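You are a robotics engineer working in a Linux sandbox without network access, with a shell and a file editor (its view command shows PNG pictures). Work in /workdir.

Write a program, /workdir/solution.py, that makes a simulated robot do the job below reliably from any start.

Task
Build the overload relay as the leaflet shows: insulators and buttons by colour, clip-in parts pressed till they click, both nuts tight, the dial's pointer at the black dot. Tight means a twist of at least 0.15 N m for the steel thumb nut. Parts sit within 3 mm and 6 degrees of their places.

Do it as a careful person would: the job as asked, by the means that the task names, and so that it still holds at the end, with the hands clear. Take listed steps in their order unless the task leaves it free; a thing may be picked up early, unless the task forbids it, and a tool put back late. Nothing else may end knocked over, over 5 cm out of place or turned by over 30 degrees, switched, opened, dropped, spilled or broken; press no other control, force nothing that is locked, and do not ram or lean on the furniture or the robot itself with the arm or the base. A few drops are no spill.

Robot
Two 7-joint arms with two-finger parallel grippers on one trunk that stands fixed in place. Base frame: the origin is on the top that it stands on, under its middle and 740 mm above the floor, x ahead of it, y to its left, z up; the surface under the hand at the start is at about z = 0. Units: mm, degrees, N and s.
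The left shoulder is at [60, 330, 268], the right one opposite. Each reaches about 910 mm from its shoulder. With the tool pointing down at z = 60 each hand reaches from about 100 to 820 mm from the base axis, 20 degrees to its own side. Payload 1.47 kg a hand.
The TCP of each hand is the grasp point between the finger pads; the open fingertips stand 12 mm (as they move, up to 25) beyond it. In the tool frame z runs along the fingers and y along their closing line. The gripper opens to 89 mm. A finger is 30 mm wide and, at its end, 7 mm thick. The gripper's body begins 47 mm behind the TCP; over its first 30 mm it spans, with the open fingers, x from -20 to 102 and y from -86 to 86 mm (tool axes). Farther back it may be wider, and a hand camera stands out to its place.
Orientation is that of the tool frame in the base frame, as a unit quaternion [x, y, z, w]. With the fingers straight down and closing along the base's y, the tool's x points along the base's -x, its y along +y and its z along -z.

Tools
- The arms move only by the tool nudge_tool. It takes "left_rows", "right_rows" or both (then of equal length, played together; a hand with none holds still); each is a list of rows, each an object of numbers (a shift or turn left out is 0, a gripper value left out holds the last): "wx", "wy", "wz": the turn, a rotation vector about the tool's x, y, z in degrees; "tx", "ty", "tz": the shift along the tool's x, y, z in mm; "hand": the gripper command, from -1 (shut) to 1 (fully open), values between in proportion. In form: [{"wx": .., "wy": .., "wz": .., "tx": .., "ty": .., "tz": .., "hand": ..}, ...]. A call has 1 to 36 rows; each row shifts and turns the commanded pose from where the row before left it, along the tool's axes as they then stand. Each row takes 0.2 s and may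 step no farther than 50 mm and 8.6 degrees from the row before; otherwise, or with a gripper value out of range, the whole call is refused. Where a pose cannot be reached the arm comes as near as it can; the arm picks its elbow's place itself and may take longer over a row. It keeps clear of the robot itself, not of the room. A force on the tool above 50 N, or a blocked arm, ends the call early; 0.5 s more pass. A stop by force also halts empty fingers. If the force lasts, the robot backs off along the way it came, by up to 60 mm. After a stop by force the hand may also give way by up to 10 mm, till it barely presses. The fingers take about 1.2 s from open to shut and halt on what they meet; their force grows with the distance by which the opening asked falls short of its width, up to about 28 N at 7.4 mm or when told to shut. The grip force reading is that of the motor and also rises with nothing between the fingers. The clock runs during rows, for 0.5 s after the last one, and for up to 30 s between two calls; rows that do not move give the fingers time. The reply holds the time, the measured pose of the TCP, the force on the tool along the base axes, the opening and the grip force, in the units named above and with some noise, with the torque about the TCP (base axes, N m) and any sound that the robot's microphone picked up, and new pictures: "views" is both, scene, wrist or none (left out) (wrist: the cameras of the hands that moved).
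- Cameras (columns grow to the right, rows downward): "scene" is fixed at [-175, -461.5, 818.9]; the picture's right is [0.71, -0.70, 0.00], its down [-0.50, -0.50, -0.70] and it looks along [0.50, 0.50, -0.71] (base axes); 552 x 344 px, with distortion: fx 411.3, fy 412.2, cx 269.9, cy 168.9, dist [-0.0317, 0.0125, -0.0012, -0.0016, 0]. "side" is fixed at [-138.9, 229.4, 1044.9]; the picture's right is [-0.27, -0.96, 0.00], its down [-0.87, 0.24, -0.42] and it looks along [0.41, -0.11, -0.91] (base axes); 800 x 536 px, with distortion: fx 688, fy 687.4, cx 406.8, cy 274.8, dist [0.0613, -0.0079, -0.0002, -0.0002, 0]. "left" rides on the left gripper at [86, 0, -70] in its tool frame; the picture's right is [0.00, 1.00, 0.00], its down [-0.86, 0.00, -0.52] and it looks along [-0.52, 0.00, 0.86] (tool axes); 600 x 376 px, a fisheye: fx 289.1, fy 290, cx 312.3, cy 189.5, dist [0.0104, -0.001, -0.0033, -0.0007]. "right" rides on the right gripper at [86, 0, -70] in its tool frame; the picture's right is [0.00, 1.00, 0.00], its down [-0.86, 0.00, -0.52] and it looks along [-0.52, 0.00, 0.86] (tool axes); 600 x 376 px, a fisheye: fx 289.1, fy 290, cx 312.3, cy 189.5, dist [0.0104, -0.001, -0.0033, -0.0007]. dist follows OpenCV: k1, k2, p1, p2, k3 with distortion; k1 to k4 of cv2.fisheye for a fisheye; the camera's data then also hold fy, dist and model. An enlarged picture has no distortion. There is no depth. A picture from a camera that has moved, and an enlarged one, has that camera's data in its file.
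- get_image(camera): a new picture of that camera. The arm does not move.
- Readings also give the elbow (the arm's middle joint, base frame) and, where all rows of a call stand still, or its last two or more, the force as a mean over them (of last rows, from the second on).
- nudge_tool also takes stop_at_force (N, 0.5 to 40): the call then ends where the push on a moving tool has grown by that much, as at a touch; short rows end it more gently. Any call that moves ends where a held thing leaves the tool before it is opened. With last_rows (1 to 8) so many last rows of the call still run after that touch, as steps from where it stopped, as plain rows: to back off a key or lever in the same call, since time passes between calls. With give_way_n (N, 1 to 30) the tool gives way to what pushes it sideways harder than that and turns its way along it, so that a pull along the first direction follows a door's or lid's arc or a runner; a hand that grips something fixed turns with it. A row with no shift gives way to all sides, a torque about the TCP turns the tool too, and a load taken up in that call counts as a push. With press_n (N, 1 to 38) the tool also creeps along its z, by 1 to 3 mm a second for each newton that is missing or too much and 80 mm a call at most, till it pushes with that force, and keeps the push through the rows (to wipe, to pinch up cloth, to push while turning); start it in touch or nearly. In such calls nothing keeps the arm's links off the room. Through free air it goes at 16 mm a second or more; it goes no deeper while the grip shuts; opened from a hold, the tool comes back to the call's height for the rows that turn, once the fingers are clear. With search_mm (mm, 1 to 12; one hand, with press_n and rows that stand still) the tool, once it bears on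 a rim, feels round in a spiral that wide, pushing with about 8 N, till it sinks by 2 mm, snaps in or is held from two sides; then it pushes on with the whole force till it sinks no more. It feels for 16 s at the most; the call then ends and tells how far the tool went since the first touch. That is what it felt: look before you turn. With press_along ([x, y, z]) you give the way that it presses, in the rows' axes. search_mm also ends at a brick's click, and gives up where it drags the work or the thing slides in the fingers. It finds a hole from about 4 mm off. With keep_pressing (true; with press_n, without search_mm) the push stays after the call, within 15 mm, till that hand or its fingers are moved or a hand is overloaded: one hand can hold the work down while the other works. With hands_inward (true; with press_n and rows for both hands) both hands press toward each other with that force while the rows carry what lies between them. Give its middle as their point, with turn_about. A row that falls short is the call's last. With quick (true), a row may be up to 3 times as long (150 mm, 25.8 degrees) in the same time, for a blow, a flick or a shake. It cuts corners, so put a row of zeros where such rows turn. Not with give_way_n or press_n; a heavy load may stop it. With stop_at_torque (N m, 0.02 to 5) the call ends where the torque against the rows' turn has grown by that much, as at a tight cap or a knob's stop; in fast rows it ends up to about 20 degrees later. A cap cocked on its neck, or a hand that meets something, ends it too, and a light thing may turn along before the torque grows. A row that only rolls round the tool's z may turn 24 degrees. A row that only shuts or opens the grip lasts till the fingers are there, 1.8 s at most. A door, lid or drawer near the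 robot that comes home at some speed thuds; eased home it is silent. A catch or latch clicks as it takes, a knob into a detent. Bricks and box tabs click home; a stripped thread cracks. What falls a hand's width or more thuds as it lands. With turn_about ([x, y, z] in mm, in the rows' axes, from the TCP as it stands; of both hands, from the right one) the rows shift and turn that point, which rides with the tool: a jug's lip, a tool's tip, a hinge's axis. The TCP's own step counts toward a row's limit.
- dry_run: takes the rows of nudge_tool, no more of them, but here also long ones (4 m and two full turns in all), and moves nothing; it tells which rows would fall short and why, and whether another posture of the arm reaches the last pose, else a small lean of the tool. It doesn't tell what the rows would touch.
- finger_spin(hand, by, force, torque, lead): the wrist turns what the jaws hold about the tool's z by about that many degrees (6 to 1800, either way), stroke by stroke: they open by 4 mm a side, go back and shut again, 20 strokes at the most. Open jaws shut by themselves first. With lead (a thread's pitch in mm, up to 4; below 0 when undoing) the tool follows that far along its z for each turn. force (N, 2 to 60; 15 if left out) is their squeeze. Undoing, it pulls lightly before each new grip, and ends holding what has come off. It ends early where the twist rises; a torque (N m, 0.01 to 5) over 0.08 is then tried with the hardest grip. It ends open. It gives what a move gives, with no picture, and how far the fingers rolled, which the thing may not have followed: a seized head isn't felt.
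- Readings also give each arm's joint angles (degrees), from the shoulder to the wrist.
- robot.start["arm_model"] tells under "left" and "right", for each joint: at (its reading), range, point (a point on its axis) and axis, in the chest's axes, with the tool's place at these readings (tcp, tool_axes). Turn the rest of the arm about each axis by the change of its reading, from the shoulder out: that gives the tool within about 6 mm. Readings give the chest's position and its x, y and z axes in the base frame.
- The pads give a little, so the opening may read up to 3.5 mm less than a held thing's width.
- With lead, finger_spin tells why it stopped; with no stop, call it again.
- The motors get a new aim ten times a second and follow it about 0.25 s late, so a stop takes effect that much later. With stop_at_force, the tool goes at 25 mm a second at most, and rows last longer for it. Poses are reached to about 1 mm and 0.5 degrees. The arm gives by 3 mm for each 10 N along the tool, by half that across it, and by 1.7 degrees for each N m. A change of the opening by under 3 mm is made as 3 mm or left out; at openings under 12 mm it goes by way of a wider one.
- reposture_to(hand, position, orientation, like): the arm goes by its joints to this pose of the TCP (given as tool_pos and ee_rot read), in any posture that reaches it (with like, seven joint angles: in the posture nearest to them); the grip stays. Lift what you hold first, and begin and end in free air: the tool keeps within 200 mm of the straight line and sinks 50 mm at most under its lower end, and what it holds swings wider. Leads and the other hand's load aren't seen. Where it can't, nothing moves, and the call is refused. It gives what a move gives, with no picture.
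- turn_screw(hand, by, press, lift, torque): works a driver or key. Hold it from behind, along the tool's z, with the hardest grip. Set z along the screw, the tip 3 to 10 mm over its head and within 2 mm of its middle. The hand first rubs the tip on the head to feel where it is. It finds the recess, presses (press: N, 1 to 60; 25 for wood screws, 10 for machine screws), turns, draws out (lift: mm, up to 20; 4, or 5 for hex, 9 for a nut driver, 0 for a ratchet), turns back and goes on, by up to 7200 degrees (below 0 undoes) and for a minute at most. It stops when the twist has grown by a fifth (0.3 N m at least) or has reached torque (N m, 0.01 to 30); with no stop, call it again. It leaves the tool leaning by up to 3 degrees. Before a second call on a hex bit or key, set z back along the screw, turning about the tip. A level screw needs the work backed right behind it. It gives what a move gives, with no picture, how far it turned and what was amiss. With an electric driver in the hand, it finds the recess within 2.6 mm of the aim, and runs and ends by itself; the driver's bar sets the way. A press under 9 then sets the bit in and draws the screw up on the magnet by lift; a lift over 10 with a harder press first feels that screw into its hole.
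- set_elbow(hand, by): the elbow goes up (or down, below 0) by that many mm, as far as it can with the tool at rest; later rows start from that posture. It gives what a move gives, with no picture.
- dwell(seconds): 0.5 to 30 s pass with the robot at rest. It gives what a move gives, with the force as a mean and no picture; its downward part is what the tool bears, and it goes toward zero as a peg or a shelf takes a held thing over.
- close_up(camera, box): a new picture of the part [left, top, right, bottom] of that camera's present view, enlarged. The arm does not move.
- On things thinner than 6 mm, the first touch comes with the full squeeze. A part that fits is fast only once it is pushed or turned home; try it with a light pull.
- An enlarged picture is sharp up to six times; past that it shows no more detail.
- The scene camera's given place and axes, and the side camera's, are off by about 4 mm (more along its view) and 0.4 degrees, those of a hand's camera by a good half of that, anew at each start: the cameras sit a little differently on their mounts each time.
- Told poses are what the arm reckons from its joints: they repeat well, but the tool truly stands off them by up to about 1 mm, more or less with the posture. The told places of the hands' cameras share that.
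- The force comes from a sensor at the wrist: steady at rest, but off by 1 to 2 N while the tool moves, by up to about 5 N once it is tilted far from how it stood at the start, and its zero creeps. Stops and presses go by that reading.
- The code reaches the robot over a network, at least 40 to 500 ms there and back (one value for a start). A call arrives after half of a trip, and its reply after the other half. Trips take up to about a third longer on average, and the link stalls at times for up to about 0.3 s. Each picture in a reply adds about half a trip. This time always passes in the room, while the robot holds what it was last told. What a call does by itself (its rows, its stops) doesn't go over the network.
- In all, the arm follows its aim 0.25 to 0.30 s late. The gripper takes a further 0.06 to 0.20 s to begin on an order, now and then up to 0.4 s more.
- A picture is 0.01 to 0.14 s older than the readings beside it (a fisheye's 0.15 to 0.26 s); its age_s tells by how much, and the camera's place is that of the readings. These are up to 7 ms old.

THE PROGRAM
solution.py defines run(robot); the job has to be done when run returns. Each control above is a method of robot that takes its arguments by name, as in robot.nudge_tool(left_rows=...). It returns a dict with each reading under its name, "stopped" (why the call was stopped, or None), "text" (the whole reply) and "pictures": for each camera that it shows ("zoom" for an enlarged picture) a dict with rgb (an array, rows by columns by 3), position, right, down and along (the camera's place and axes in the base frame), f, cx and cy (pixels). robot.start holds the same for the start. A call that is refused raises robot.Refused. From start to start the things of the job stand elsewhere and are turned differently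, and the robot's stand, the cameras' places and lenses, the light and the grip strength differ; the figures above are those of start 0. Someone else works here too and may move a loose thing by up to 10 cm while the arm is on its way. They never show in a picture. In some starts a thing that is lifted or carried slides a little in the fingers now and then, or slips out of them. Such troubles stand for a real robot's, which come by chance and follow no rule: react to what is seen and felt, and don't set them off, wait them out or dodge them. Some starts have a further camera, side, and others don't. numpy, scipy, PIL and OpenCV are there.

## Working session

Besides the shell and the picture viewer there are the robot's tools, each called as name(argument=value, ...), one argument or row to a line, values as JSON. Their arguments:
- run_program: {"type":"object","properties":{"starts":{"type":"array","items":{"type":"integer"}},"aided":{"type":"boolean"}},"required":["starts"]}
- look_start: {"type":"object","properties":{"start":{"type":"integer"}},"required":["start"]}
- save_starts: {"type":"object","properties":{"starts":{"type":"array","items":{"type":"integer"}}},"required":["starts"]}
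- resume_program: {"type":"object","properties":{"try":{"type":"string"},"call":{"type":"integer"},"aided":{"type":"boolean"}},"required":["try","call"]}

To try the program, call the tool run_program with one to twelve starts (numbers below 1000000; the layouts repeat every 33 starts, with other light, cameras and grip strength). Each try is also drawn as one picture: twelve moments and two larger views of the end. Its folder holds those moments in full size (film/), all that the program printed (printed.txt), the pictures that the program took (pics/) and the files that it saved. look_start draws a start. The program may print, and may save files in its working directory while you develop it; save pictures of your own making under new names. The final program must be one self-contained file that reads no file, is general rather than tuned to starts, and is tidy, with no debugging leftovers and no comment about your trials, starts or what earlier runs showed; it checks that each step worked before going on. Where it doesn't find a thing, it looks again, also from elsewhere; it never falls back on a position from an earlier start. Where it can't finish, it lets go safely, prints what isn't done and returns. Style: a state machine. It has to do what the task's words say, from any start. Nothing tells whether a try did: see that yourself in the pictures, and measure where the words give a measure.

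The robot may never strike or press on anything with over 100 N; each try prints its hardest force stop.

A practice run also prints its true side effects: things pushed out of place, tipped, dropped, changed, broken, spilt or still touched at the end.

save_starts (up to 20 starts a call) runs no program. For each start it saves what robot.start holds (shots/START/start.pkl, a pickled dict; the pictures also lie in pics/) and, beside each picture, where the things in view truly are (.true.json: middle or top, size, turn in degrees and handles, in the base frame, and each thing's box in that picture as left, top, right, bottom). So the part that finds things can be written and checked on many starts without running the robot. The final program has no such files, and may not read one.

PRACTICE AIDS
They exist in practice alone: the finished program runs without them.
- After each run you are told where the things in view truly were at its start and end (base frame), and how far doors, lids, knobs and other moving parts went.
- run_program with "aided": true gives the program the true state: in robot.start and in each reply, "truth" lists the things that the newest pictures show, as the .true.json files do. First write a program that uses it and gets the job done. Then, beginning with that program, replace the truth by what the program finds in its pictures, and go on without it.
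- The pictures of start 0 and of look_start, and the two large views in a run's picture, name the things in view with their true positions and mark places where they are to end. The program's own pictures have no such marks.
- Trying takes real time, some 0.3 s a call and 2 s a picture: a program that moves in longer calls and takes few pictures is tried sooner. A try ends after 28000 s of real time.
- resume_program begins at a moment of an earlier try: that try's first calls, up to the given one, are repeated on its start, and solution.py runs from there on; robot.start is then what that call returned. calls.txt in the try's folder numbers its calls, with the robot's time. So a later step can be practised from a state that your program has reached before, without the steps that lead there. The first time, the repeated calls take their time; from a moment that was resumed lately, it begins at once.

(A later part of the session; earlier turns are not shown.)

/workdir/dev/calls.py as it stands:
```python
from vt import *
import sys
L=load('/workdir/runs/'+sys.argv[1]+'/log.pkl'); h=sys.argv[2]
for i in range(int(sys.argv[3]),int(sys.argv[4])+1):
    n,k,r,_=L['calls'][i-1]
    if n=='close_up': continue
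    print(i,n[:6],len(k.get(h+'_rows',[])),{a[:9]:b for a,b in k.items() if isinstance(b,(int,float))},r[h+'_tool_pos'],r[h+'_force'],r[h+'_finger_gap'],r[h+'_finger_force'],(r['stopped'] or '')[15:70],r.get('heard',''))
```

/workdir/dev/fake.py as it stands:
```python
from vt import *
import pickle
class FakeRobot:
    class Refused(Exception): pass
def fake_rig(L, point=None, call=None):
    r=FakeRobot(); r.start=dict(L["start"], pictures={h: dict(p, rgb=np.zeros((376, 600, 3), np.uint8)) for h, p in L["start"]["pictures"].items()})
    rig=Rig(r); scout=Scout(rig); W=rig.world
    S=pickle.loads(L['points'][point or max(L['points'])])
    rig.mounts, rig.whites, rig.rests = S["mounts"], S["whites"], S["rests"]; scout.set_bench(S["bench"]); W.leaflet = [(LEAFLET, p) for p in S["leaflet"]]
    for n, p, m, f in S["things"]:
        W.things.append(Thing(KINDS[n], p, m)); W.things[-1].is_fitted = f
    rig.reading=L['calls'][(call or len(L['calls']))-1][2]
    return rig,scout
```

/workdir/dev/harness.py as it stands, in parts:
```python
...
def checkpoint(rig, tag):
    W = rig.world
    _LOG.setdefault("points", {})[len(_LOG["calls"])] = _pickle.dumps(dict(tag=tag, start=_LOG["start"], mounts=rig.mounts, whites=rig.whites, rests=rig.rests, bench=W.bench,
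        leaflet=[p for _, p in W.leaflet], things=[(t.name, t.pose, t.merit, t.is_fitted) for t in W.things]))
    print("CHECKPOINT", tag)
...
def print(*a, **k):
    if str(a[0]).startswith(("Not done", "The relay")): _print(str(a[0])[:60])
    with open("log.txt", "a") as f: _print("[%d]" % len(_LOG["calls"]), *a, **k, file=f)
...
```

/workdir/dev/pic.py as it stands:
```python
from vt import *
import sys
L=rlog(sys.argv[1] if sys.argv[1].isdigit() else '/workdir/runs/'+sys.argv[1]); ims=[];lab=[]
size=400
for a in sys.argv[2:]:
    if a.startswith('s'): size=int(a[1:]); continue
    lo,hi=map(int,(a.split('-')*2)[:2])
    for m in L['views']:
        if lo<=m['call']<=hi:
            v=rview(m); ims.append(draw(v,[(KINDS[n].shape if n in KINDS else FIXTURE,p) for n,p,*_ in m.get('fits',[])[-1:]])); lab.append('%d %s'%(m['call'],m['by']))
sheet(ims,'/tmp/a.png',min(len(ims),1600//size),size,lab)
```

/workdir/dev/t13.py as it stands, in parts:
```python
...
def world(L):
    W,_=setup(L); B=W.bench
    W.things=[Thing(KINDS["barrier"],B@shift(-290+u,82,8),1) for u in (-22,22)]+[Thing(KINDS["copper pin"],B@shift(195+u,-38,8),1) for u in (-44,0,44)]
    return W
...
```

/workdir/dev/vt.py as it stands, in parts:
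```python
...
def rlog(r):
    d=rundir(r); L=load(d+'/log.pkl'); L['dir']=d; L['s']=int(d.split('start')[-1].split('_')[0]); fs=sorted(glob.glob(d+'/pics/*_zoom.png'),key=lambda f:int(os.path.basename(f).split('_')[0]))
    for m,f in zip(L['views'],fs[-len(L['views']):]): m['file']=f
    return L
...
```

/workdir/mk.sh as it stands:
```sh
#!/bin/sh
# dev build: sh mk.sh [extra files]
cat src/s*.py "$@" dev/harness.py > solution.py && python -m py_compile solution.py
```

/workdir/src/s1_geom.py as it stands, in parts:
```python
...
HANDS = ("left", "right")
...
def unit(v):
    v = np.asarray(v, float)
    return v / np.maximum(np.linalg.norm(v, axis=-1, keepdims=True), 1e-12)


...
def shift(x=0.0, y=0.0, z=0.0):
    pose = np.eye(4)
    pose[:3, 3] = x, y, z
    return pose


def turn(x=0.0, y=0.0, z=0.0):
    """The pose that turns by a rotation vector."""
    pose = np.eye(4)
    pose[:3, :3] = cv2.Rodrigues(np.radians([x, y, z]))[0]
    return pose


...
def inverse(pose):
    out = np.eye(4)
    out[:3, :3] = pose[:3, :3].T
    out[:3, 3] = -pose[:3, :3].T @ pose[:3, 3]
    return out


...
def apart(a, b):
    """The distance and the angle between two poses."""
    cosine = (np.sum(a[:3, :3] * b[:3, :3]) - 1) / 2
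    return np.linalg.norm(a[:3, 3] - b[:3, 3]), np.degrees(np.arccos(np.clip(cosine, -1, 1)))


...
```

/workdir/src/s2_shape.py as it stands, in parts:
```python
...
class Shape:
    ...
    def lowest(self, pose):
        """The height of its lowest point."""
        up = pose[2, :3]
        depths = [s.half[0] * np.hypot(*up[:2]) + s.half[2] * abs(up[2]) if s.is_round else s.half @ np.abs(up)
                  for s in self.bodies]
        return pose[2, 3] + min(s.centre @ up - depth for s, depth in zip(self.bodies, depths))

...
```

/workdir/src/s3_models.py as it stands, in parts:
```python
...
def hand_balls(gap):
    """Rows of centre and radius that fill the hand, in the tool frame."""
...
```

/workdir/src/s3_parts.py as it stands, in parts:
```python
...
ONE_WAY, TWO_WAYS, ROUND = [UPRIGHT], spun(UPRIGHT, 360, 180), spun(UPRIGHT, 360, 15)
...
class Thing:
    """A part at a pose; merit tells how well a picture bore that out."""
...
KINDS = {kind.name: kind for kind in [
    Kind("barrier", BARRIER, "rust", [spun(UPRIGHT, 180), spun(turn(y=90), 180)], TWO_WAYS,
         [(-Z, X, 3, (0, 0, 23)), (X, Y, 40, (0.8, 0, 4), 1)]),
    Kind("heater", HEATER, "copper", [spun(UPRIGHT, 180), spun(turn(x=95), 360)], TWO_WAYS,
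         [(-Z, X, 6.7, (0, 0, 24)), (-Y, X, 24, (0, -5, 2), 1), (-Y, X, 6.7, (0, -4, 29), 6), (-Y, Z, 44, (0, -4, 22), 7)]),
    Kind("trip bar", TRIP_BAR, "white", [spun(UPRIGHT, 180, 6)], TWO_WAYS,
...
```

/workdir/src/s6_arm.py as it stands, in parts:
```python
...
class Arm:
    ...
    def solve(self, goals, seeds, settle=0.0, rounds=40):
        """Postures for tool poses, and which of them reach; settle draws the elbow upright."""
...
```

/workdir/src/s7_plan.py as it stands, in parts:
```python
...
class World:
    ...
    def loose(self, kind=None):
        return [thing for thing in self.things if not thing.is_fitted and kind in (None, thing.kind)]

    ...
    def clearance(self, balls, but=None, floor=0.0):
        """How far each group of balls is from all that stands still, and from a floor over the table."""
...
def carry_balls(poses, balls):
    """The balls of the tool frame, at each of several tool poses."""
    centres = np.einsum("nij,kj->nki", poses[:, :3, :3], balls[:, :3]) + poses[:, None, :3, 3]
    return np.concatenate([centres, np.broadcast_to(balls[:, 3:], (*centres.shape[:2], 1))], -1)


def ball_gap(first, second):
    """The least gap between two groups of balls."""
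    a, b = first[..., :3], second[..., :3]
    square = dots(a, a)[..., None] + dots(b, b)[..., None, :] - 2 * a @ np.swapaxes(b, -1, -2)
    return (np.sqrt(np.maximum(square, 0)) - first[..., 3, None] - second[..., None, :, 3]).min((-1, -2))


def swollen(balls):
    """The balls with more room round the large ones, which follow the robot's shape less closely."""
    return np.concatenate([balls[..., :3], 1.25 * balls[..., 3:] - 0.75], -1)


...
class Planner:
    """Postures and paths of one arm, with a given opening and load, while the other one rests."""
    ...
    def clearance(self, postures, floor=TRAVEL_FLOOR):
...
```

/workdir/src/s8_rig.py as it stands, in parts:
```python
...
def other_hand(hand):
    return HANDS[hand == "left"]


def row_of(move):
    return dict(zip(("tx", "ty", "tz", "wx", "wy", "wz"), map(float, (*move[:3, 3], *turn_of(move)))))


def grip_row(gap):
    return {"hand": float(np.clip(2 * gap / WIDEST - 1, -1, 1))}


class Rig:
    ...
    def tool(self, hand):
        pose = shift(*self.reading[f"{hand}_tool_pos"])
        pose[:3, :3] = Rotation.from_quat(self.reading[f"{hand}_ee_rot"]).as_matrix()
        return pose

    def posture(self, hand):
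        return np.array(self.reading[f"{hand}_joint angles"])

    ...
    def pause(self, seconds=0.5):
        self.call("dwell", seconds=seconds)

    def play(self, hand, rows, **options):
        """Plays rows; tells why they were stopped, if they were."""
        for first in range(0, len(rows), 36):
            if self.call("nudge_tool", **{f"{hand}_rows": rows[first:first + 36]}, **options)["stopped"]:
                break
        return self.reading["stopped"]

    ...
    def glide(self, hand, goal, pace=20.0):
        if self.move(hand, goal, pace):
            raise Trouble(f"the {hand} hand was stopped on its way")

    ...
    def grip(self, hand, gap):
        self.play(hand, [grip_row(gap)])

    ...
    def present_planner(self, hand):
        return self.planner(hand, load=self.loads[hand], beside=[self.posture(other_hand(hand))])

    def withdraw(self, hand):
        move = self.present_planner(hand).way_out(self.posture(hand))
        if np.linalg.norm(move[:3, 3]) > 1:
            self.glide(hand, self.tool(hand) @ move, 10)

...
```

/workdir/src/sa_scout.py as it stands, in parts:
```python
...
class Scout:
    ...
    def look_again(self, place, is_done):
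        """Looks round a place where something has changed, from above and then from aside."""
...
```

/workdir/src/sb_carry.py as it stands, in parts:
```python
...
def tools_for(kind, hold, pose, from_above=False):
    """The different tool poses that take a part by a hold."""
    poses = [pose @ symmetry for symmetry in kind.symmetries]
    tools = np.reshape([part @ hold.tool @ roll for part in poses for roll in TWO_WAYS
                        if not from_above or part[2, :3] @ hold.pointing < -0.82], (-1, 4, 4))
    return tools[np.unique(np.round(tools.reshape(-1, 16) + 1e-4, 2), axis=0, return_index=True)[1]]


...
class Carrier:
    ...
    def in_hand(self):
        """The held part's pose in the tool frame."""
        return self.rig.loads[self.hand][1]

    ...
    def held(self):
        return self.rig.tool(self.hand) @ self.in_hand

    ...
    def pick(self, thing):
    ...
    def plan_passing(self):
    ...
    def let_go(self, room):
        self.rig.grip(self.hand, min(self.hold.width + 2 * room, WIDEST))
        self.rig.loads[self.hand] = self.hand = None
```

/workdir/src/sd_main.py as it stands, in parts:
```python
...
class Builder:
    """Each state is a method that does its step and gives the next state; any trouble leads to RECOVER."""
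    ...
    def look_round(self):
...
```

```bash
cd /workdir && sed -n '/CHECKPOINT 6/,$p' runs/029_start117/log.txt | cut -c1-130 | head -32; echo; grep -B10 -A2 "cover slipped" runs/029_start130/log.txt | cut -c1-160; cd dev; python calls.py 029_start130 left 763 770; python - <<'E'
import cv2,glob,numpy as np
ims=[cv2.imread('/workdir/runs/029_start%d/film.png'%s)[600:,:640] for s in (130,123)]
cv2.imwrite('/tmp/b.png',np.hstack(ims))
E
python pic.py 029_start130 s400 762-785
```

```text
[365] CHECKPOINT 6
[365] pick contact block left 72 1.0 86 [  79.   14.   -0.  124.    0.   41. -128.]
[373]   seen [0.96 0.97 1.  ] [1.52 0.42]
[376]   seen [0.95 0.94 1.  ] [0.17 0.04]
[378]   gap 72.0 72
[379] PICK: the left hand was stopped on its way
[379]    text: stopped in row 6 (left hand): the held thing left the tool; the commanded pose is now the measured one None
[386] found contact block [ 178.6 -141.7    6.8] 0.97
[388] CHECKPOINT 6
[388] pick contact block left 72 1.0 86 [ 76.  15.   0. 124.  -0.  42.  47.]
[392]   seen [0.93 0.96 1.  ] [0.44 0.37]
[395]   seen [0.92 0.93 1.  ] [0.15 0.09]
[397]   gap 72.0 72
[400]   in hand 1 1 [0.95] [-0.51 -0.08  0.42] [ 0.2  0.4 -0.1]
[403]   in hand 1 1 [0.96] [ 0.01 -0.04  0.12] [-0.  -0.2  0.1]
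[405]   set down [259.  88.   6.] 1.7243039592252494
[407] pick contact block right 72 1.0 86 [ 66.  15.  -0. 124.   0.  41. -24.]
[416]   seen [0.92 0.97 1.  ] [1.01 0.49]
[419]   seen [0.92 0.98 1.  ] [0.38 0.04]
[421]   gap 72.0 72
[424]   in hand 1 1 [0.96] [ 0.13 -0.57 -0.28] [ 0.1  0.2 -0.1]
[427]   in hand 1 1 [0.96] [ 0.05 -0.27  0.22] [-0.   0.   0.1]
[429]   set down [244.  91.   6.] 0.5703219009298781
[431] pick contact block right 72 1.0 86 [ 66.  15.   0. 124.  -0.  41.   6.]
[434]   seen [0.94 0.98 1.  ] [1.15 0.78]
[437]   seen [0.93 0.98 1.  ] [0.23 0.08]
[439]   gap 72.0 72
[442]   in hand 1 1 [0.97] [ 0.86  0.14 -0.2 ] [-0.1  0.6  0.2]
[443]   in hand 1 1 [0.96] [ 0.02  0.01 -0.13] [-0.   0.1 -0. ]
[445]   set down [244.  91.   6.] 1.0238613114956863
[447] pick contact block right 72 1.0 86 [ 66.  15.   0. 124.  -1.  41.   7.]
[450]   seen [0.94 0.97 1.  ] [1.06 0.74]

[743]   seen [0.77 0.99 0.96] [0.57 0.24]
[746]   seen [0.81 0.99 0.98] [0.31 0.02]
[748]   gap 25.8 26
[751]   in hand 1 1 [0.88] [-0.18 -0.23  0.28] [-0.1 -0.1  0.1]
[755]   in hand 1 1 [0.88] [0.11 0.07 0.01] [-0.   0.  -0.1]
[761]   fixture left 0.95 [-0.08  0.2  -0.44] 0.58 [-0.53 -0.48 -0.  ] [-0.01  0.01 -0.21]
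[762]   fixture right 0.89 [-0.13 -0.28 -0.19] 0.78 [-0.11 -0.42 -0.01] [-0.14 -0.18  0.22]
[764]   in hand 2 1 [0.87, 0.76] [-0.34 -0.31 -0.05] [-0.1 -0.1  0. ]
[765]     corrected [ 0.5  0.2 16.8] [ 0.  -0.   0.2] [-0. -0. -1.] 0.02 gap 25.8  
[766]     touch [1.9 0.6 6.1] [-0.1 -0.3 -0.3] [-1.  0.  1.] 0.031 gap 0.0 stopped in row 6 (left hand): the held thing left the tool; the comman 
[766] INSERT: the cover slipped from the fingers
[766]    text: stopped in row 6 (left hand): the held thing left the tool; the commanded pose is now the measured one None
[780] forget dial [ 219. -339.    3.] 0.76865673
765 nudge_ 3 {'stop_at_f': 6.0} [298.7, 38.1, 106.8] [-0.2, -0.2, -0.9] 25.8 28.2  
766 nudge_ 7 {'stop_at_f': 6.0} [299.3, 37.2, 96.1] [-0.7, 0.3, 1.4] 0.0 22.4 6 (left hand): the held thing left the tool; the comman 
767 dwell 0 {'seconds': 1.5} [299.4, 37.1, 96.2] [-0.5, -0.2, 0.5] 0.0 23.1  
768 nudge_ 1 {} [299.2, 37.0, 96.6] [-1.0, -1.0, 2.1] 25.5 0.0  
769 repost 0 {} [299.2, 37.3, 96.5] [-0.9, 0.0, 2.4] 25.8 0.1  
770 repost 0 {} [299.2, 37.3, 96.5] [-0.6, -0.1, 2.0] 25.8 0.1  
```

View /tmp/a.png

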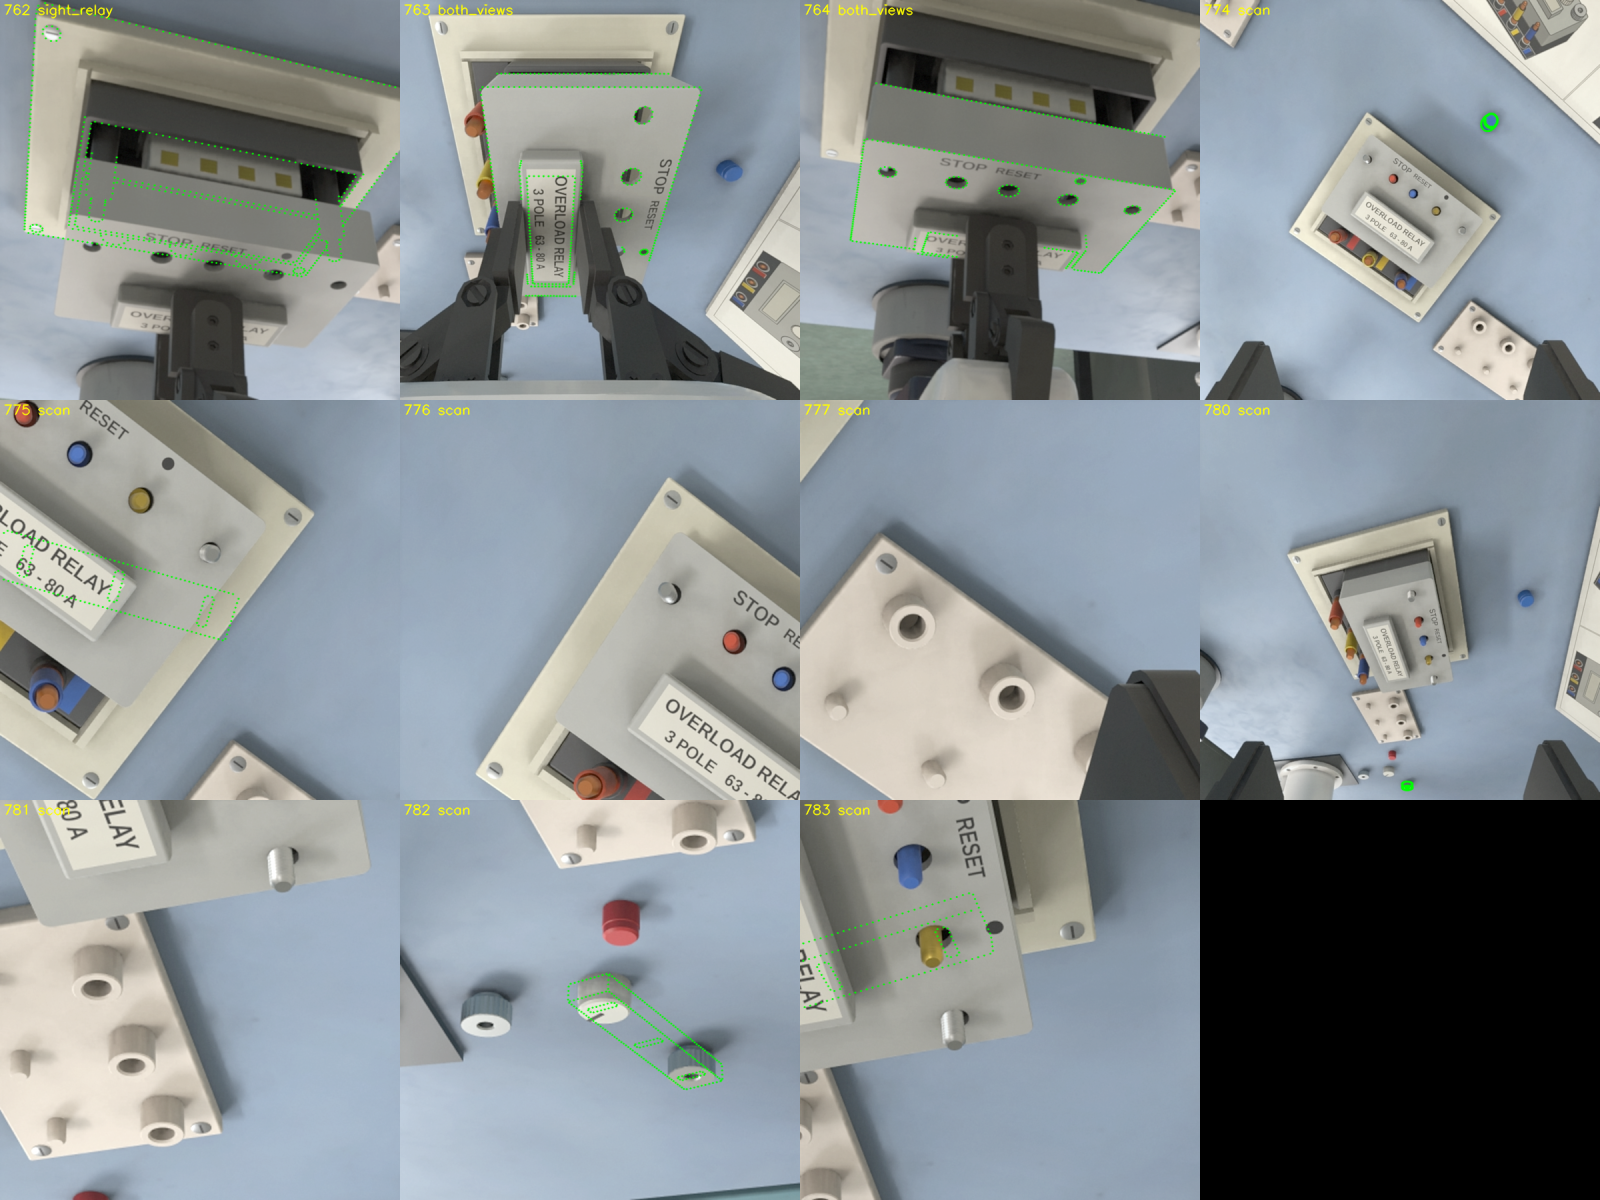

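```bash
cd /workdir/dev && cat >> fake.py <<'E'
def fake_held(run,call,name,width):
    L=rlog('/workdir/runs/'+run); c=call
    while L['calls'][c-1][0]=='close_up': c-=1
    rig,scout=fake_rig(L,max(p for p in L['points'] if p<=call),c); W=rig.world
    m=[m for m in L['views'] if m['call']==call][0]; h=m['hand']; pose=max(m['fits'],key=lambda f:f[3])[1]
    W.things=[t for t in W.things if t.is_fitted]+[Thing(KINDS[n],p) for n,p in m['things'] if not any(t.is_fitted and np.allclose(t.pose,p) for t in W.things)]
    car=Carrier(rig); k=KINDS[name]
    car.hand,car.thing,car.hold=h,Thing(k,pose),[x for x in k.holds if x.width==width][0]; rig.loads[h]=(k.shape,inverse(m['tool'])@pose); car.grasp=inverse(rig.loads[h][1])
    return L,rig,car
E
cat > t27.py <<'E'
from fake import *
import collections,time
for call in (400,424):
    L,rig,c=fake_held('029_start117',call,'contact block',72); W=rig.world
    print(W.bench[:3,3],c.hand,c.in_hand.round(1))
    giver,taker=c.hand,other_hand(c.hand); own=hand_balls(78)
    for hold in c.thing.kind.holds:
        if hold.is_for_fitting:
            print(hold.cost,[round(ball_gap(own,carry_balls(g[None],hand_balls(36))[0]),1) for g in tools_for(c.thing.kind,hold,c.in_hand)])
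    n=collections.Counter()
    ap=Planner.approach
    def a2(self,*a,**k):
        r=ap(self,*a,**k); n[(self.arm is rig.arms[giver],None if r is None else round(r[1]))]+=1; return r
    Planner.approach=a2
    try: print(c.plan_passing())
    except OutOfReach as e: print(e)
    print(n); Planner.approach=ap
E
python t27.py
```

```text
[297.04566293 -58.5806057   -6.01959542] left [[ -0.   -0.    1.  -25.4]
 [ -1.    0.   -0.    0.5]
 [ -0.   -1.   -0.    9.3]
 [  0.    0.    0.    1. ]]
0.0 [np.float64(5.8), np.float64(5.8)]
4.0 [np.float64(8.2), np.float64(8.2)]
4.0 [np.float64(8.0), np.float64(8.0)]
the contact block can't be passed to the other hand
Counter({(False, None): 134, (True, None): 133, (True, 1): 68, (True, 2): 66, (True, 3): 12, (True, 4): 10})
[297.04566293 -58.5806057   -6.01959542] right [[ -0.   -0.    1.  -25.4]
 [ -1.    0.   -0.   -0.1]
 [ -0.   -1.   -0.    9.9]
 [  0.    0.    0.    1. ]]
0.0 [np.float64(6.4), np.float64(6.4)]
4.0 [np.float64(8.6), np.float64(8.6)]
4.0 [np.float64(8.7), np.float64(8.7)]
the contact block can't be passed to the other hand
Counter({(False, None): 170, (True, None): 114, (True, 1): 100, (True, 2): 70, (True, 3): 20, (True, 4): 10, (True, 5): 2})
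```

```bash
cd /workdir/dev && cat > t28.py <<'E'
from fake import *
for k in KINDS.values():
    for h in k.holds:
        if h.pointing@Z>-0.5 and h.cost<6:
            out=[]
            for roll in TWO_WAYS:
                ih=inverse(h.tool@roll); own=hand_balls(h.width+6); best=[]
                for t in k.holds:
                    if t.is_for_fitting:
                        for g in tools_for(k,t,ih):
                            b=carry_balls(g[None],hand_balls(t.width+12))[0]
                            best.append((round(float(ball_gap(swollen(hand_balls(h.width)),swollen(b))),1),round(float(ball_gap(own,b)),1),round(float(g[2,0]))))
                out.append((round(ih[0,2]),max(b for b in best if b[2]>0.5),max(b for b in best if b[2]<-0.5)))
            print(k.name,h.width,h.cost,out)
E
python t28.py | grep -v "yellow\|blue"
```

```text
Traceback (most recent call last):
  File "/workdir/dev/t28.py", line 13, in <module>
    out.append((round(ih[0,2]),max(b for b in best if b[2]>0.5),max(b for b in best if b[2]<-0.5)))
                               ~~~^^^^^^^^^^^^^^^^^^^^^^^^^^^^^
ValueError: max() iterable argument is empty
```

```bash
cd /workdir/dev && sed -i 's/max(b for b in best if b\[2\]>0.5),max(b for b in best if b\[2\]<-0.5)/sorted(best)[::-1][:3]/' t28.py && python t28.py | grep -v "yellow\|blue"; grep -A7 "pick contact" ../runs/029_start1{18,19,20}/log.txt | grep -E "pick|pass|set down" | cut -c1-160
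```

```text
barrier 40 1.0 [(-1, [(7.7, 9.8, 0), (7.7, 9.8, 0), (7.7, 9.8, 0)]), (1, [(7.7, 9.8, 0), (7.7, 9.8, 0), (7.7, 9.8, 0)])]
barrier 40 5.0 [(-1, [(8.1, 10.3, 0), (8.1, 10.3, 0), (8.1, 10.3, 0)]), (1, [(8.1, 10.3, 0), (8.1, 10.3, 0), (8.1, 10.3, 0)])]
barrier 40 5.0 [(-1, [(6.5, 9.0, 0), (6.5, 9.0, 0), (6.5, 9.0, 0)]), (1, [(6.4, 9.0, 0), (6.4, 9.0, 0), (6.4, 9.0, 0)])]
heater 24 1.0 [(-1, [(8.5, 9.4, 1), (8.5, 9.4, 1), (8.5, 9.4, -1)]), (1, [(8.5, 9.4, 1), (8.5, 9.4, 1), (8.5, 9.4, -1)])]
heater 24 5.0 [(-1, [(10.7, 11.5, 1), (10.7, 11.5, 1), (10.7, 11.5, -1)]), (1, [(10.7, 11.5, 1), (10.7, 11.5, 1), (10.7, 11.5, -1)])]
heater 24 5.0 [(-1, [(8.0, 9.2, 1), (8.0, 9.2, 1), (8.0, 9.2, -1)]), (1, [(8.0, 9.2, 1), (8.0, 9.2, 1), (2.7, 5.2, 1)])]
contact block 72 1.0 [(-1, [(17.8, 22.8, 0), (17.8, 22.8, 0), (15.4, 19.9, 0)]), (1, [(2.0, 9.0, 0), (2.0, 9.0, 0), (2.0, 9.0, 0)])]
contact block 72 1.0 [(1, [(2.0, 9.0, 0), (2.0, 9.0, 0), (2.0, 9.0, 0)]), (-1, [(17.8, 22.8, 0), (17.8, 22.8, 0), (15.4, 19.9, 0)])]
contact block 72 5.0 [(-1, [(19.3, 23.0, 0), (19.3, 23.0, 0), (16.6, 21.0, 0)]), (1, [(16.6, 21.0, 0), (16.6, 21.0, 0), (16.6, 21.0, 0)])]
contact block 72 5.0 [(-1, [(2.6, 8.9, 0), (2.6, 8.9, 0), (2.6, 8.9, 0)]), (1, [(-3.8, 7.2, 0), (-3.8, 7.2, 0), (-6.3, 4.7, 0)])]
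contact block 72 5.0 [(1, [(-3.8, 7.2, 0), (-3.8, 7.2, 0), (-6.3, 4.7, 0)]), (-1, [(2.6, 8.9, 0), (2.6, 8.9, 0), (2.6, 8.9, 0)])]
contact block 72 5.0 [(1, [(16.6, 21.0, 0), (16.6, 21.0, 0), (16.6, 21.0, 0)]), (-1, [(19.3, 23.0, 0), (19.3, 23.0, 0), (16.6, 21.0, 0)])]
copper pin 13 1.0 [(-1, [(6.5, 6.0, 1), (6.5, 6.0, 1), (6.5, 6.0, -1)]), (1, [(6.5, 6.0, 1), (6.5, 6.0, 1), (6.5, 6.0, -1)])]
copper pin 13 5.0 [(-1, [(8.4, 8.0, 1), (8.4, 8.0, 1), (8.4, 8.0, -1)]), (1, [(8.4, 8.0, 1), (8.4, 8.0, 1), (8.4, 8.0, -1)])]
copper pin 13 5.0 [(-1, [(4.6, 5.7, 1), (4.6, 5.7, 1), (4.6, 5.7, -1)]), (1, [(4.6, 5.7, 1), (4.6, 5.7, 1), (4.1, 4.9, 1)])]
red insulator 12.8 1.0 [(-1, [(8.3, 7.3, 1), (8.3, 7.3, 1), (8.3, 7.3, -1)]), (1, [(8.3, 7.3, 1), (8.3, 7.3, 1), (8.3, 7.3, -1)])]
red insulator 12.8 5.0 [(-1, [(10.3, 9.4, 1), (10.3, 9.4, 1), (10.3, 9.4, -1)]), (1, [(10.3, 9.4, 1), (10.3, 9.4, 1), (10.3, 9.4, -1)])]
red insulator 12.8 5.0 [(-1, [(5.8, 6.4, 1), (5.8, 6.4, 1), (5.8, 6.4, -1)]), (1, [(5.8, 6.4, 1), (5.8, 6.4, 1), (4.8, 5.7, 1)])]
red insulator 12.8 5.0 [(-1, [(-6.8, -5.1, 1), (-6.8, -5.1, 1), (-6.8, -5.1, 1)]), (1, [(-6.8, -5.1, 1), (-6.8, -5.1, 1), (-6.8, -5.1, 1)])]
../runs/029_start118/log.txt:[360] pick contact block right 72 1.0 86 [ 65.  30.   0.  99.  -0.  50. -10.]
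../runs/029_start118/log.txt-[380] pass [ 75. -35.   8. 161. 154.  -7.  10.] [ 87. -53.   0. 161. 157. -27. -84.] [160.  -9. 186.]
../runs/029_start119/log.txt:[449] pick contact block right 72 1.0 86 [ 67.  17.  -0. 120.   0.  43. -41.]
../runs/029_start119/log.txt-[471] pass [ 75. -34.   8. 161. 154.  -7.  11.] [ 87. -53.   0. 161. 157. -28. -84.] [160.  -9. 186.]
../runs/029_start120/log.txt:[388] pick contact block left 72 1.0 86 [-21.  12.   0. 127.  -1.  40. -18.]
../runs/029_start120/log.txt-[407] pass [  72.  -35.  -10.  161. -154.   -7.  -60.] [  59.  -54.   -0.  161. -157.  -27. -144.] [157.   9. 184.]
```

```bash
cd /workdir && cat > dev/drop.py <<'E'


def dev_drop(B, rng, tilt=18):
    rig, c = B.rig, B.carrier; h = c.hand
    pl = rig.present_planner(h); arm = rig.arms[h]; here = rig.tool(h)
    low = c.thing.shape.lowest(c.held) - B.world.bench[2, 3]
    for k in range(30):
        s = 1 - k / 29
        way = unit([*rng.normal(size=2), 0]) * rng.uniform(0, 60) * s
        first = shift(z=max(rng.uniform(75, 135) - low, 0) * (k < 29)) @ here @ turn(*(rng.normal(size=3) * tilt * s * (1, 1, 0)))
        last = shift(*way) @ first
        q, ok = arm.solve(np.array([first, last]), [rig.posture(h)] * 2)
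        if ok.all() and pl.clearance(q).min() > 10: break
    rig.glide(h, first)
    row = row_of(inverse(first) @ shift(*way / 3) @ first)
    print("DROP", c.thing.name, c.held[:3, 3].round(), round(apart(here, first)[1]), way.round())
    rig.play(h, [dict(row, **grip_row(min(c.hold.width + 10, 88)))] + [row] * 2)
    rig.grip(h, 0)
E
cat > dev/e7.py <<'E'


def run(robot):
    B = Builder(robot); B.look_round()
    rng = np.random.default_rng(int(abs(B.world.bench[0, 3]) * 10))
    plan = [(t.name, t.centre) for t in B.world.loose()]
    for name, centre in plan:
        ts = [t for t in B.world.loose(KINDS[name]) if np.linalg.norm(t.centre - centre) < 5]
        if not ts: continue
        checkpoint(B.rig, 0)
        try:
            B.carrier.pick(ts[0])
            dev_drop(B, rng)
        except Trouble as e:
            print("TROUBLE", e)
        try:
            B.rig.pause(1.5)
            place = centre
            if B.carrier.hand:
                place = B.carrier.held[:3, 3]; B.carrier.let_go(5)
            for h in HANDS: B.rig.withdraw(h)
            B.scout.look_again(place, lambda: True)
        except Trouble as e:
            print("TROUBLE", e)
E
sh mk.sh dev/drop.py dev/e7.py
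```

```text
(no output)
```

run_program(
  starts=[19,22,25,26,27,9],
)

```text
start 19: the program ran to its end; ended at 947 s after 566 calls; force stops 0; side effects: none; picture: runs/030_start19/film.png
truly, at the start (base frame, mm): red insulator middle [252.0, -167.0, 12.0], turned -102.0 degrees; yellow insulator middle [131.0, -126.0, 4.0], turned -178.0 degrees; blue insulator middle [212.0, -69.0, 4.0], turned -108.0 degrees; red phase barrier middle [396.0, 311.0, 17.0], turned -89.0 degrees; red phase barrier middle [397.0, 267.0, 17.0], turned -89.0 degrees; white trip bar middle [462.0, -35.0, -4.0], turned -94.0 degrees; grey relay cover middle [422.0, -211.0, 11.0], turned -119.0 degrees; bimetal heater middle [201.0, 132.0, 1.0], turned -33.0 degrees; copper pin middle [284.0, -154.0, 27.0], turned -89.0 degrees; bimetal heater middle [153.0, 75.0, 1.0], turned 84.0 degrees; copper pin middle [285.0, -198.0, 27.0], turned -89.0 degrees; bimetal heater middle [180.0, 19.0, 1.0], turned 155.0 degrees; copper pin middle [286.0, -242.0, 27.0], turned -89.0 degrees; grey contact block middle [313.0, 194.0, 4.0], turned -15.0 degrees; steel thumb nut middle [249.0, -325.0, -2.0], turned 121.0 degrees; steel thumb nut middle [308.0, -340.0, -2.0], turned 56.0 degrees
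truly, at the end (base frame, mm): red insulator middle [194.0, -188.0, -2.0], turned 87.0 degrees; yellow insulator middle [213.0, -228.0, -2.0], turned -121.0 degrees; blue insulator middle [222.0, -87.0, -2.0], turned -30.0 degrees; red phase barrier middle [408.0, 288.0, 7.0], turned -88.0 degrees; red phase barrier middle [397.0, 266.0, 17.0], turned -89.0 degrees; white trip bar middle [510.0, -61.0, -4.0], turned -89.0 degrees; grey relay cover middle [397.0, -156.0, 11.0], turned -158.0 degrees; bimetal heater middle [242.0, 170.0, -1.0], turned -119.0 degrees; copper pin middle [273.0, -151.0, 6.0], turned -8.0 degrees; bimetal heater middle [16.0, 78.0, 1.0], turned 88.0 degrees; copper pin middle [270.0, -193.0, 6.0], turned 159.0 degrees; bimetal heater middle [170.0, -6.0, 1.0], turned 123.0 degrees; copper pin middle [353.0, -257.0, -2.0], turned -113.0 degrees; grey contact block middle [302.0, 191.0, 4.0], turned 27.0 degrees; steel thumb nut middle [497.0, -453.0, -2.0], turned 9.0 degrees; steel thumb nut middle [322.0, -325.0, -2.0], turned 44.0 degrees

start 22: the program ran to its end; ended at 802 s after 617 calls; force stops 0; side effects: none; picture: runs/030_start22/film.png
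truly, at the start (base frame, mm): red insulator middle [193.0, -114.0, 3.0], turned -37.0 degrees; yellow insulator middle [106.0, -193.0, 3.0], turned 20.0 degrees; blue insulator middle [184.0, -158.0, 3.0], turned 118.0 degrees; red phase barrier middle [394.0, 354.0, 16.0], turned -88.0 degrees; red phase barrier middle [395.0, 310.0, 16.0], turned -88.0 degrees; white trip bar middle [534.0, 321.0, -5.0], turned 162.0 degrees; grey relay cover middle [393.0, -154.0, 11.0], turned -91.0 degrees; bimetal heater middle [102.0, 139.0, 0.0], turned -48.0 degrees; copper pin middle [287.0, -113.0, 26.0], turned -88.0 degrees; bimetal heater middle [146.0, 10.0, 0.0], turned 15.0 degrees; copper pin middle [288.0, -157.0, 26.0], turned -88.0 degrees; bimetal heater middle [417.0, 179.0, 0.0], turned 138.0 degrees; copper pin middle [289.0, -201.0, 26.0], turned -88.0 degrees; grey contact block middle [467.0, 1.0, 3.0], turned -108.0 degrees; steel thumb nut middle [267.0, -265.0, -2.0], turned 86.0 degrees; steel thumb nut middle [315.0, -321.0, -2.0], turned 21.0 degrees
truly, at the end (base frame, mm): red insulator middle [262.0, -168.0, 6.0], turned 141.0 degrees; yellow insulator middle [143.0, -180.0, -2.0], turned -85.0 degrees; blue insulator middle [62.0, -258.0, -2.0], turned 108.0 degrees; red phase barrier middle [577.0, 443.0, -7.0], turned -29.0 degrees; red phase barrier middle [287.0, 351.0, -7.0], turned 2.0 degrees; white trip bar middle [533.0, 315.0, -5.0], turned -146.0 degrees; grey relay cover middle [398.0, -154.0, 11.0], turned -90.0 degrees; bimetal heater middle [130.0, 191.0, -1.0], turned -37.0 degrees; copper pin middle [251.0, -146.0, 5.0], turned 82.0 degrees; bimetal heater middle [45.0, 103.0, 0.0], turned -93.0 degrees; copper pin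 middle [329.0, -125.0, 0.0], turned 58.0 degrees; bimetal heater middle [407.0, 140.0, 0.0], turned -119.0 degrees; copper pin middle [368.0, -270.0, -3.0], turned 167.0 degrees; grey contact block middle [435.0, 16.0, 7.0], turned 57.0 degrees; steel thumb nut middle [109.0, -524.0, 2.0], turned -164.0 degrees; steel thumb nut middle [145.0, -445.0, 2.0], turned 104.0 degrees

start 25: the program ran to its end; ended at 978 s after 596 calls; force stops 0; side effects: none; picture: runs/030_start25/film.png
truly, at the start (base frame, mm): red insulator middle [99.0, -97.0, 9.0], turned 81.0 degrees; yellow insulator middle [99.0, -224.0, 9.0], turned 151.0 degrees; blue insulator middle [158.0, -198.0, 9.0], turned 117.0 degrees; red phase barrier middle [434.0, 295.0, 22.0], turned -96.0 degrees; red phase barrier middle [429.0, 251.0, 22.0], turned -96.0 degrees; white trip bar middle [158.0, 90.0, 1.0], turned -147.0 degrees; grey relay cover middle [342.0, -261.0, 17.0], turned 82.0 degrees; bimetal heater middle [534.0, 156.0, 6.0], turned -115.0 degrees; copper pin middle [263.0, -152.0, 32.0], turned -96.0 degrees; bimetal heater middle [234.0, 185.0, 6.0], turned -155.0 degrees; copper pin middle [258.0, -196.0, 32.0], turned -96.0 degrees; bimetal heater middle [582.0, 296.0, 6.0], turned 115.0 degrees; copper pin middle [253.0, -240.0, 32.0], turned -96.0 degrees; grey contact block middle [391.0, 130.0, 9.0], turned -118.0 degrees; steel thumb nut middle [217.0, -356.0, 3.0], turned -100.0 degrees; steel thumb nut middle [313.0, -371.0, 3.0], turned 41.0 degrees
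truly, at the end (base frame, mm): red insulator middle [147.0, 24.0, 3.0], turned 177.0 degrees; yellow insulator middle [99.0, -224.0, 9.0], turned 151.0 degrees; blue insulator middle [143.0, -110.0, 3.0], turned 19.0 degrees; red phase barrier middle [489.0, 304.0, -1.0], turned -54.0 degrees; red phase barrier middle [434.0, 272.0, 12.0], turned -96.0 degrees; white trip bar middle [133.0, 112.0, 1.0], turned -126.0 degrees; grey relay cover middle [354.0, -266.0, 17.0], turned 97.0 degrees; bimetal heater middle [496.0, 260.0, 7.0], turned 141.0 degrees; copper pin middle [306.0, -169.0, 3.0], turned -120.0 degrees; bimetal heater middle [290.0, 183.0, 14.0], turned -29.0 degrees; copper pin middle [336.0, -121.0, 3.0], turned -53.0 degrees; bimetal heater middle [562.0, 316.0, 6.0], turned 152.0 degrees; copper pin middle [222.0, -287.0, 3.0], turned -133.0 degrees; grey contact block middle [312.0, 157.0, 9.0], turned -120.0 degrees; steel thumb nut middle [399.0, -505.0, 7.0], turned 43.0 degrees; steel thumb nut middle [355.0, -379.0, 3.0], turned -42.0 degrees

start 26: the program ran to its end; ended at 843 s after 630 calls; force stops 0; side effects: none; picture: runs/030_start26/film.png
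truly, at the start (base frame, mm): red insulator middle [201.0, -99.0, 11.0], turned 144.0 degrees; yellow insulator middle [117.0, -191.0, 11.0], turned -161.0 degrees; blue insulator middle [204.0, -54.0, 11.0], turned -50.0 degrees; red phase barrier middle [399.0, 305.0, 24.0], turned -90.0 degrees; red phase barrier middle [399.0, 261.0, 24.0], turned -90.0 degrees; white trip bar middle [91.0, 226.0, 3.0], turned 150.0 degrees; grey relay cover middle [384.0, -211.0, 19.0], turned -99.0 degrees; bimetal heater middle [287.0, 172.0, 8.0], turned -80.0 degrees; copper pin middle [276.0, -158.0, 34.0], turned -90.0 degrees; bimetal heater middle [404.0, 85.0, 8.0], turned -16.0 degrees; copper pin middle [276.0, -202.0, 34.0], turned -90.0 degrees; bimetal heater middle [324.0, 372.0, 8.0], turned -87.0 degrees; copper pin middle [276.0, -246.0, 34.0], turned -90.0 degrees; grey contact block middle [158.0, 15.0, 11.0], turned 156.0 degrees; steel thumb nut middle [138.0, -267.0, 6.0], turned -145.0 degrees; steel thumb nut middle [281.0, -367.0, 6.0], turned 2.0 degrees
truly, at the end (base frame, mm): red insulator middle [141.0, -55.0, 5.0], turned 145.0 degrees; yellow insulator middle [81.0, -112.0, 5.0], turned -167.0 degrees; blue insulator middle [220.0, -74.0, 5.0], turned 173.0 degrees; red phase barrier middle [159.0, 402.0, 1.0], turned 79.0 degrees; red phase barrier middle [485.0, 357.0, 1.0], turned -79.0 degrees; white trip bar middle [97.0, 223.0, 3.0], turned 150.0 degrees; grey relay cover middle [383.0, -231.0, 19.0], turned -79.0 degrees; bimetal heater middle [241.0, 221.0, 8.0], turned 164.0 degrees; copper pin middle [253.0, -207.0, 13.0], turned 7.0 degrees; bimetal heater middle [421.0, 165.0, 21.0], turned -16.0 degrees; copper pin middle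 [321.0, -181.0, 5.0], turned 171.0 degrees; bimetal heater middle [380.0, 494.0, 7.0], turned 42.0 degrees; copper pin middle [242.0, -307.0, 5.0], turned -156.0 degrees; grey contact block middle [151.0, 13.0, 11.0], turned 101.0 degrees; steel thumb nut middle [194.0, -185.0, 6.0], turned -128.0 degrees; steel thumb nut middle [319.0, -526.0, 10.0], turned -136.0 degrees

start 27: the program ran to its end; ended at 1056 s after 586 calls; force stops 0; side effects: none; picture: runs/030_start27/film.png
truly, at the start (base frame, mm): red insulator middle [246.0, -149.0, 14.0], turned -21.0 degrees; yellow insulator middle [147.0, -153.0, 6.0], turned -63.0 degrees; blue insulator middle [114.0, 13.0, 6.0], turned -114.0 degrees; red phase barrier middle [349.0, 358.0, 19.0], turned -84.0 degrees; red phase barrier middle [354.0, 315.0, 19.0], turned -84.0 degrees; white trip bar middle [488.0, 377.0, -2.0], turned -102.0 degrees; grey relay cover middle [453.0, -167.0, 13.0], turned 98.0 degrees; bimetal heater middle [362.0, 263.0, 3.0], turned 54.0 degrees; copper pin middle [281.0, -115.0, 29.0], turned -84.0 degrees; bimetal heater middle [270.0, 208.0, 3.0], turned -8.0 degrees; copper pin middle [286.0, -159.0, 29.0], turned -84.0 degrees; bimetal heater middle [416.0, 197.0, 3.0], turned 168.0 degrees; copper pin middle [291.0, -203.0, 29.0], turned -84.0 degrees; grey contact block middle [215.0, 301.0, 6.0], turned -131.0 degrees; steel thumb nut middle [364.0, -264.0, 0.0], turned 93.0 degrees; steel thumb nut middle [420.0, -295.0, 0.0], turned -146.0 degrees
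truly, at the end (base frame, mm): red insulator middle [193.0, -160.0, 0.0], turned 12.0 degrees; yellow insulator middle [154.0, -71.0, 0.0], turned -15.0 degrees; blue insulator middle [194.0, -86.0, 0.0], turned -149.0 degrees; red phase barrier middle [349.0, 358.0, 19.0], turned -84.0 degrees; red phase barrier middle [354.0, 315.0, 19.0], turned -84.0 degrees; white trip bar middle [488.0, 377.0, -2.0], turned -102.0 degrees; grey relay cover middle [458.0, -167.0, 13.0], turned 108.0 degrees; bimetal heater middle [320.0, 193.0, 3.0], turned -159.0 degrees; copper pin middle [374.0, -91.0, -1.0], turned 19.0 degrees; bimetal heater middle [264.0, 289.0, 1.0], turned 113.0 degrees; copper pin middle [286.0, -159.0, 29.0], turned -84.0 degrees; bimetal heater middle [429.0, 67.0, 1.0], turned -83.0 degrees; copper pin middle [332.0, -153.0, 0.0], turned 99.0 degrees; grey contact block middle [197.0, 303.0, 23.0], turned -175.0 degrees; steel thumb nut middle [207.0, -425.0, 0.0], turned 171.0 degrees; steel thumb nut middle [398.0, -157.0, 4.0], turned 100.0 degrees

start 9: the program ran to its end; ended at 810 s after 631 calls; force stops 1, the hardest at 50 N; side effects: none; picture: runs/030_start9/film.png
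truly, at the start (base frame, mm): red insulator middle [438.0, -31.0, 3.0], turned 72.0 degrees; yellow insulator middle [383.0, -190.0, 3.0], turned 121.0 degrees; blue insulator middle [272.0, -54.0, -3.0], turned 13.0 degrees; red phase barrier middle [386.0, 377.0, 16.0], turned -86.0 degrees; red phase barrier middle [389.0, 333.0, 16.0], turned -86.0 degrees; white trip bar middle [191.0, 173.0, -5.0], turned -133.0 degrees; grey relay cover middle [143.0, 9.0, 10.0], turned 13.0 degrees; bimetal heater middle [203.0, 292.0, 0.0], turned 173.0 degrees; copper pin middle [301.0, -94.0, 26.0], turned -86.0 degrees; bimetal heater middle [467.0, 31.0, 0.0], turned -100.0 degrees; copper pin middle [304.0, -138.0, 26.0], turned -86.0 degrees; bimetal heater middle [372.0, 216.0, 0.0], turned 106.0 degrees; copper pin middle [308.0, -182.0, 26.0], turned -86.0 degrees; grey contact block middle [296.0, 444.0, 3.0], turned -118.0 degrees; steel thumb nut middle [192.0, -96.0, -3.0], turned -142.0 degrees; steel thumb nut middle [270.0, -307.0, -3.0], turned -166.0 degrees
truly, at the end (base frame, mm): red insulator middle [419.0, 44.0, -3.0], turned 3.0 degrees; yellow insulator middle [514.0, -130.0, -3.0], turned 120.0 degrees; blue insulator middle [336.0, -92.0, -3.0], turned 71.0 degrees; red phase barrier middle [332.0, 310.0, -4.0], turned 12.0 degrees; red phase barrier middle [537.0, 355.0, -8.0], turned 93.0 degrees; white trip bar middle [193.0, 163.0, -5.0], turned -117.0 degrees; grey relay cover middle [149.0, 62.0, 10.0], turned 13.0 degrees; bimetal heater middle [143.0, 269.0, 0.0], turned 67.0 degrees; copper pin middle [387.0, -98.0, -3.0], turned -93.0 degrees; bimetal heater middle [460.0, -7.0, 0.0], turned -82.0 degrees; copper pin middle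 [186.0, -72.0, -4.0], turned 123.0 degrees; bimetal heater middle [272.0, 224.0, 0.0], turned -135.0 degrees; copper pin middle [286.0, -116.0, 5.0], turned -100.0 degrees; grey contact block middle [233.0, 460.0, 3.0], turned -97.0 degrees; steel thumb nut middle [210.0, -98.0, -3.0], turned -123.0 degrees; steel thumb nut middle [308.0, -327.0, -3.0], turned 122.0 degrees
```

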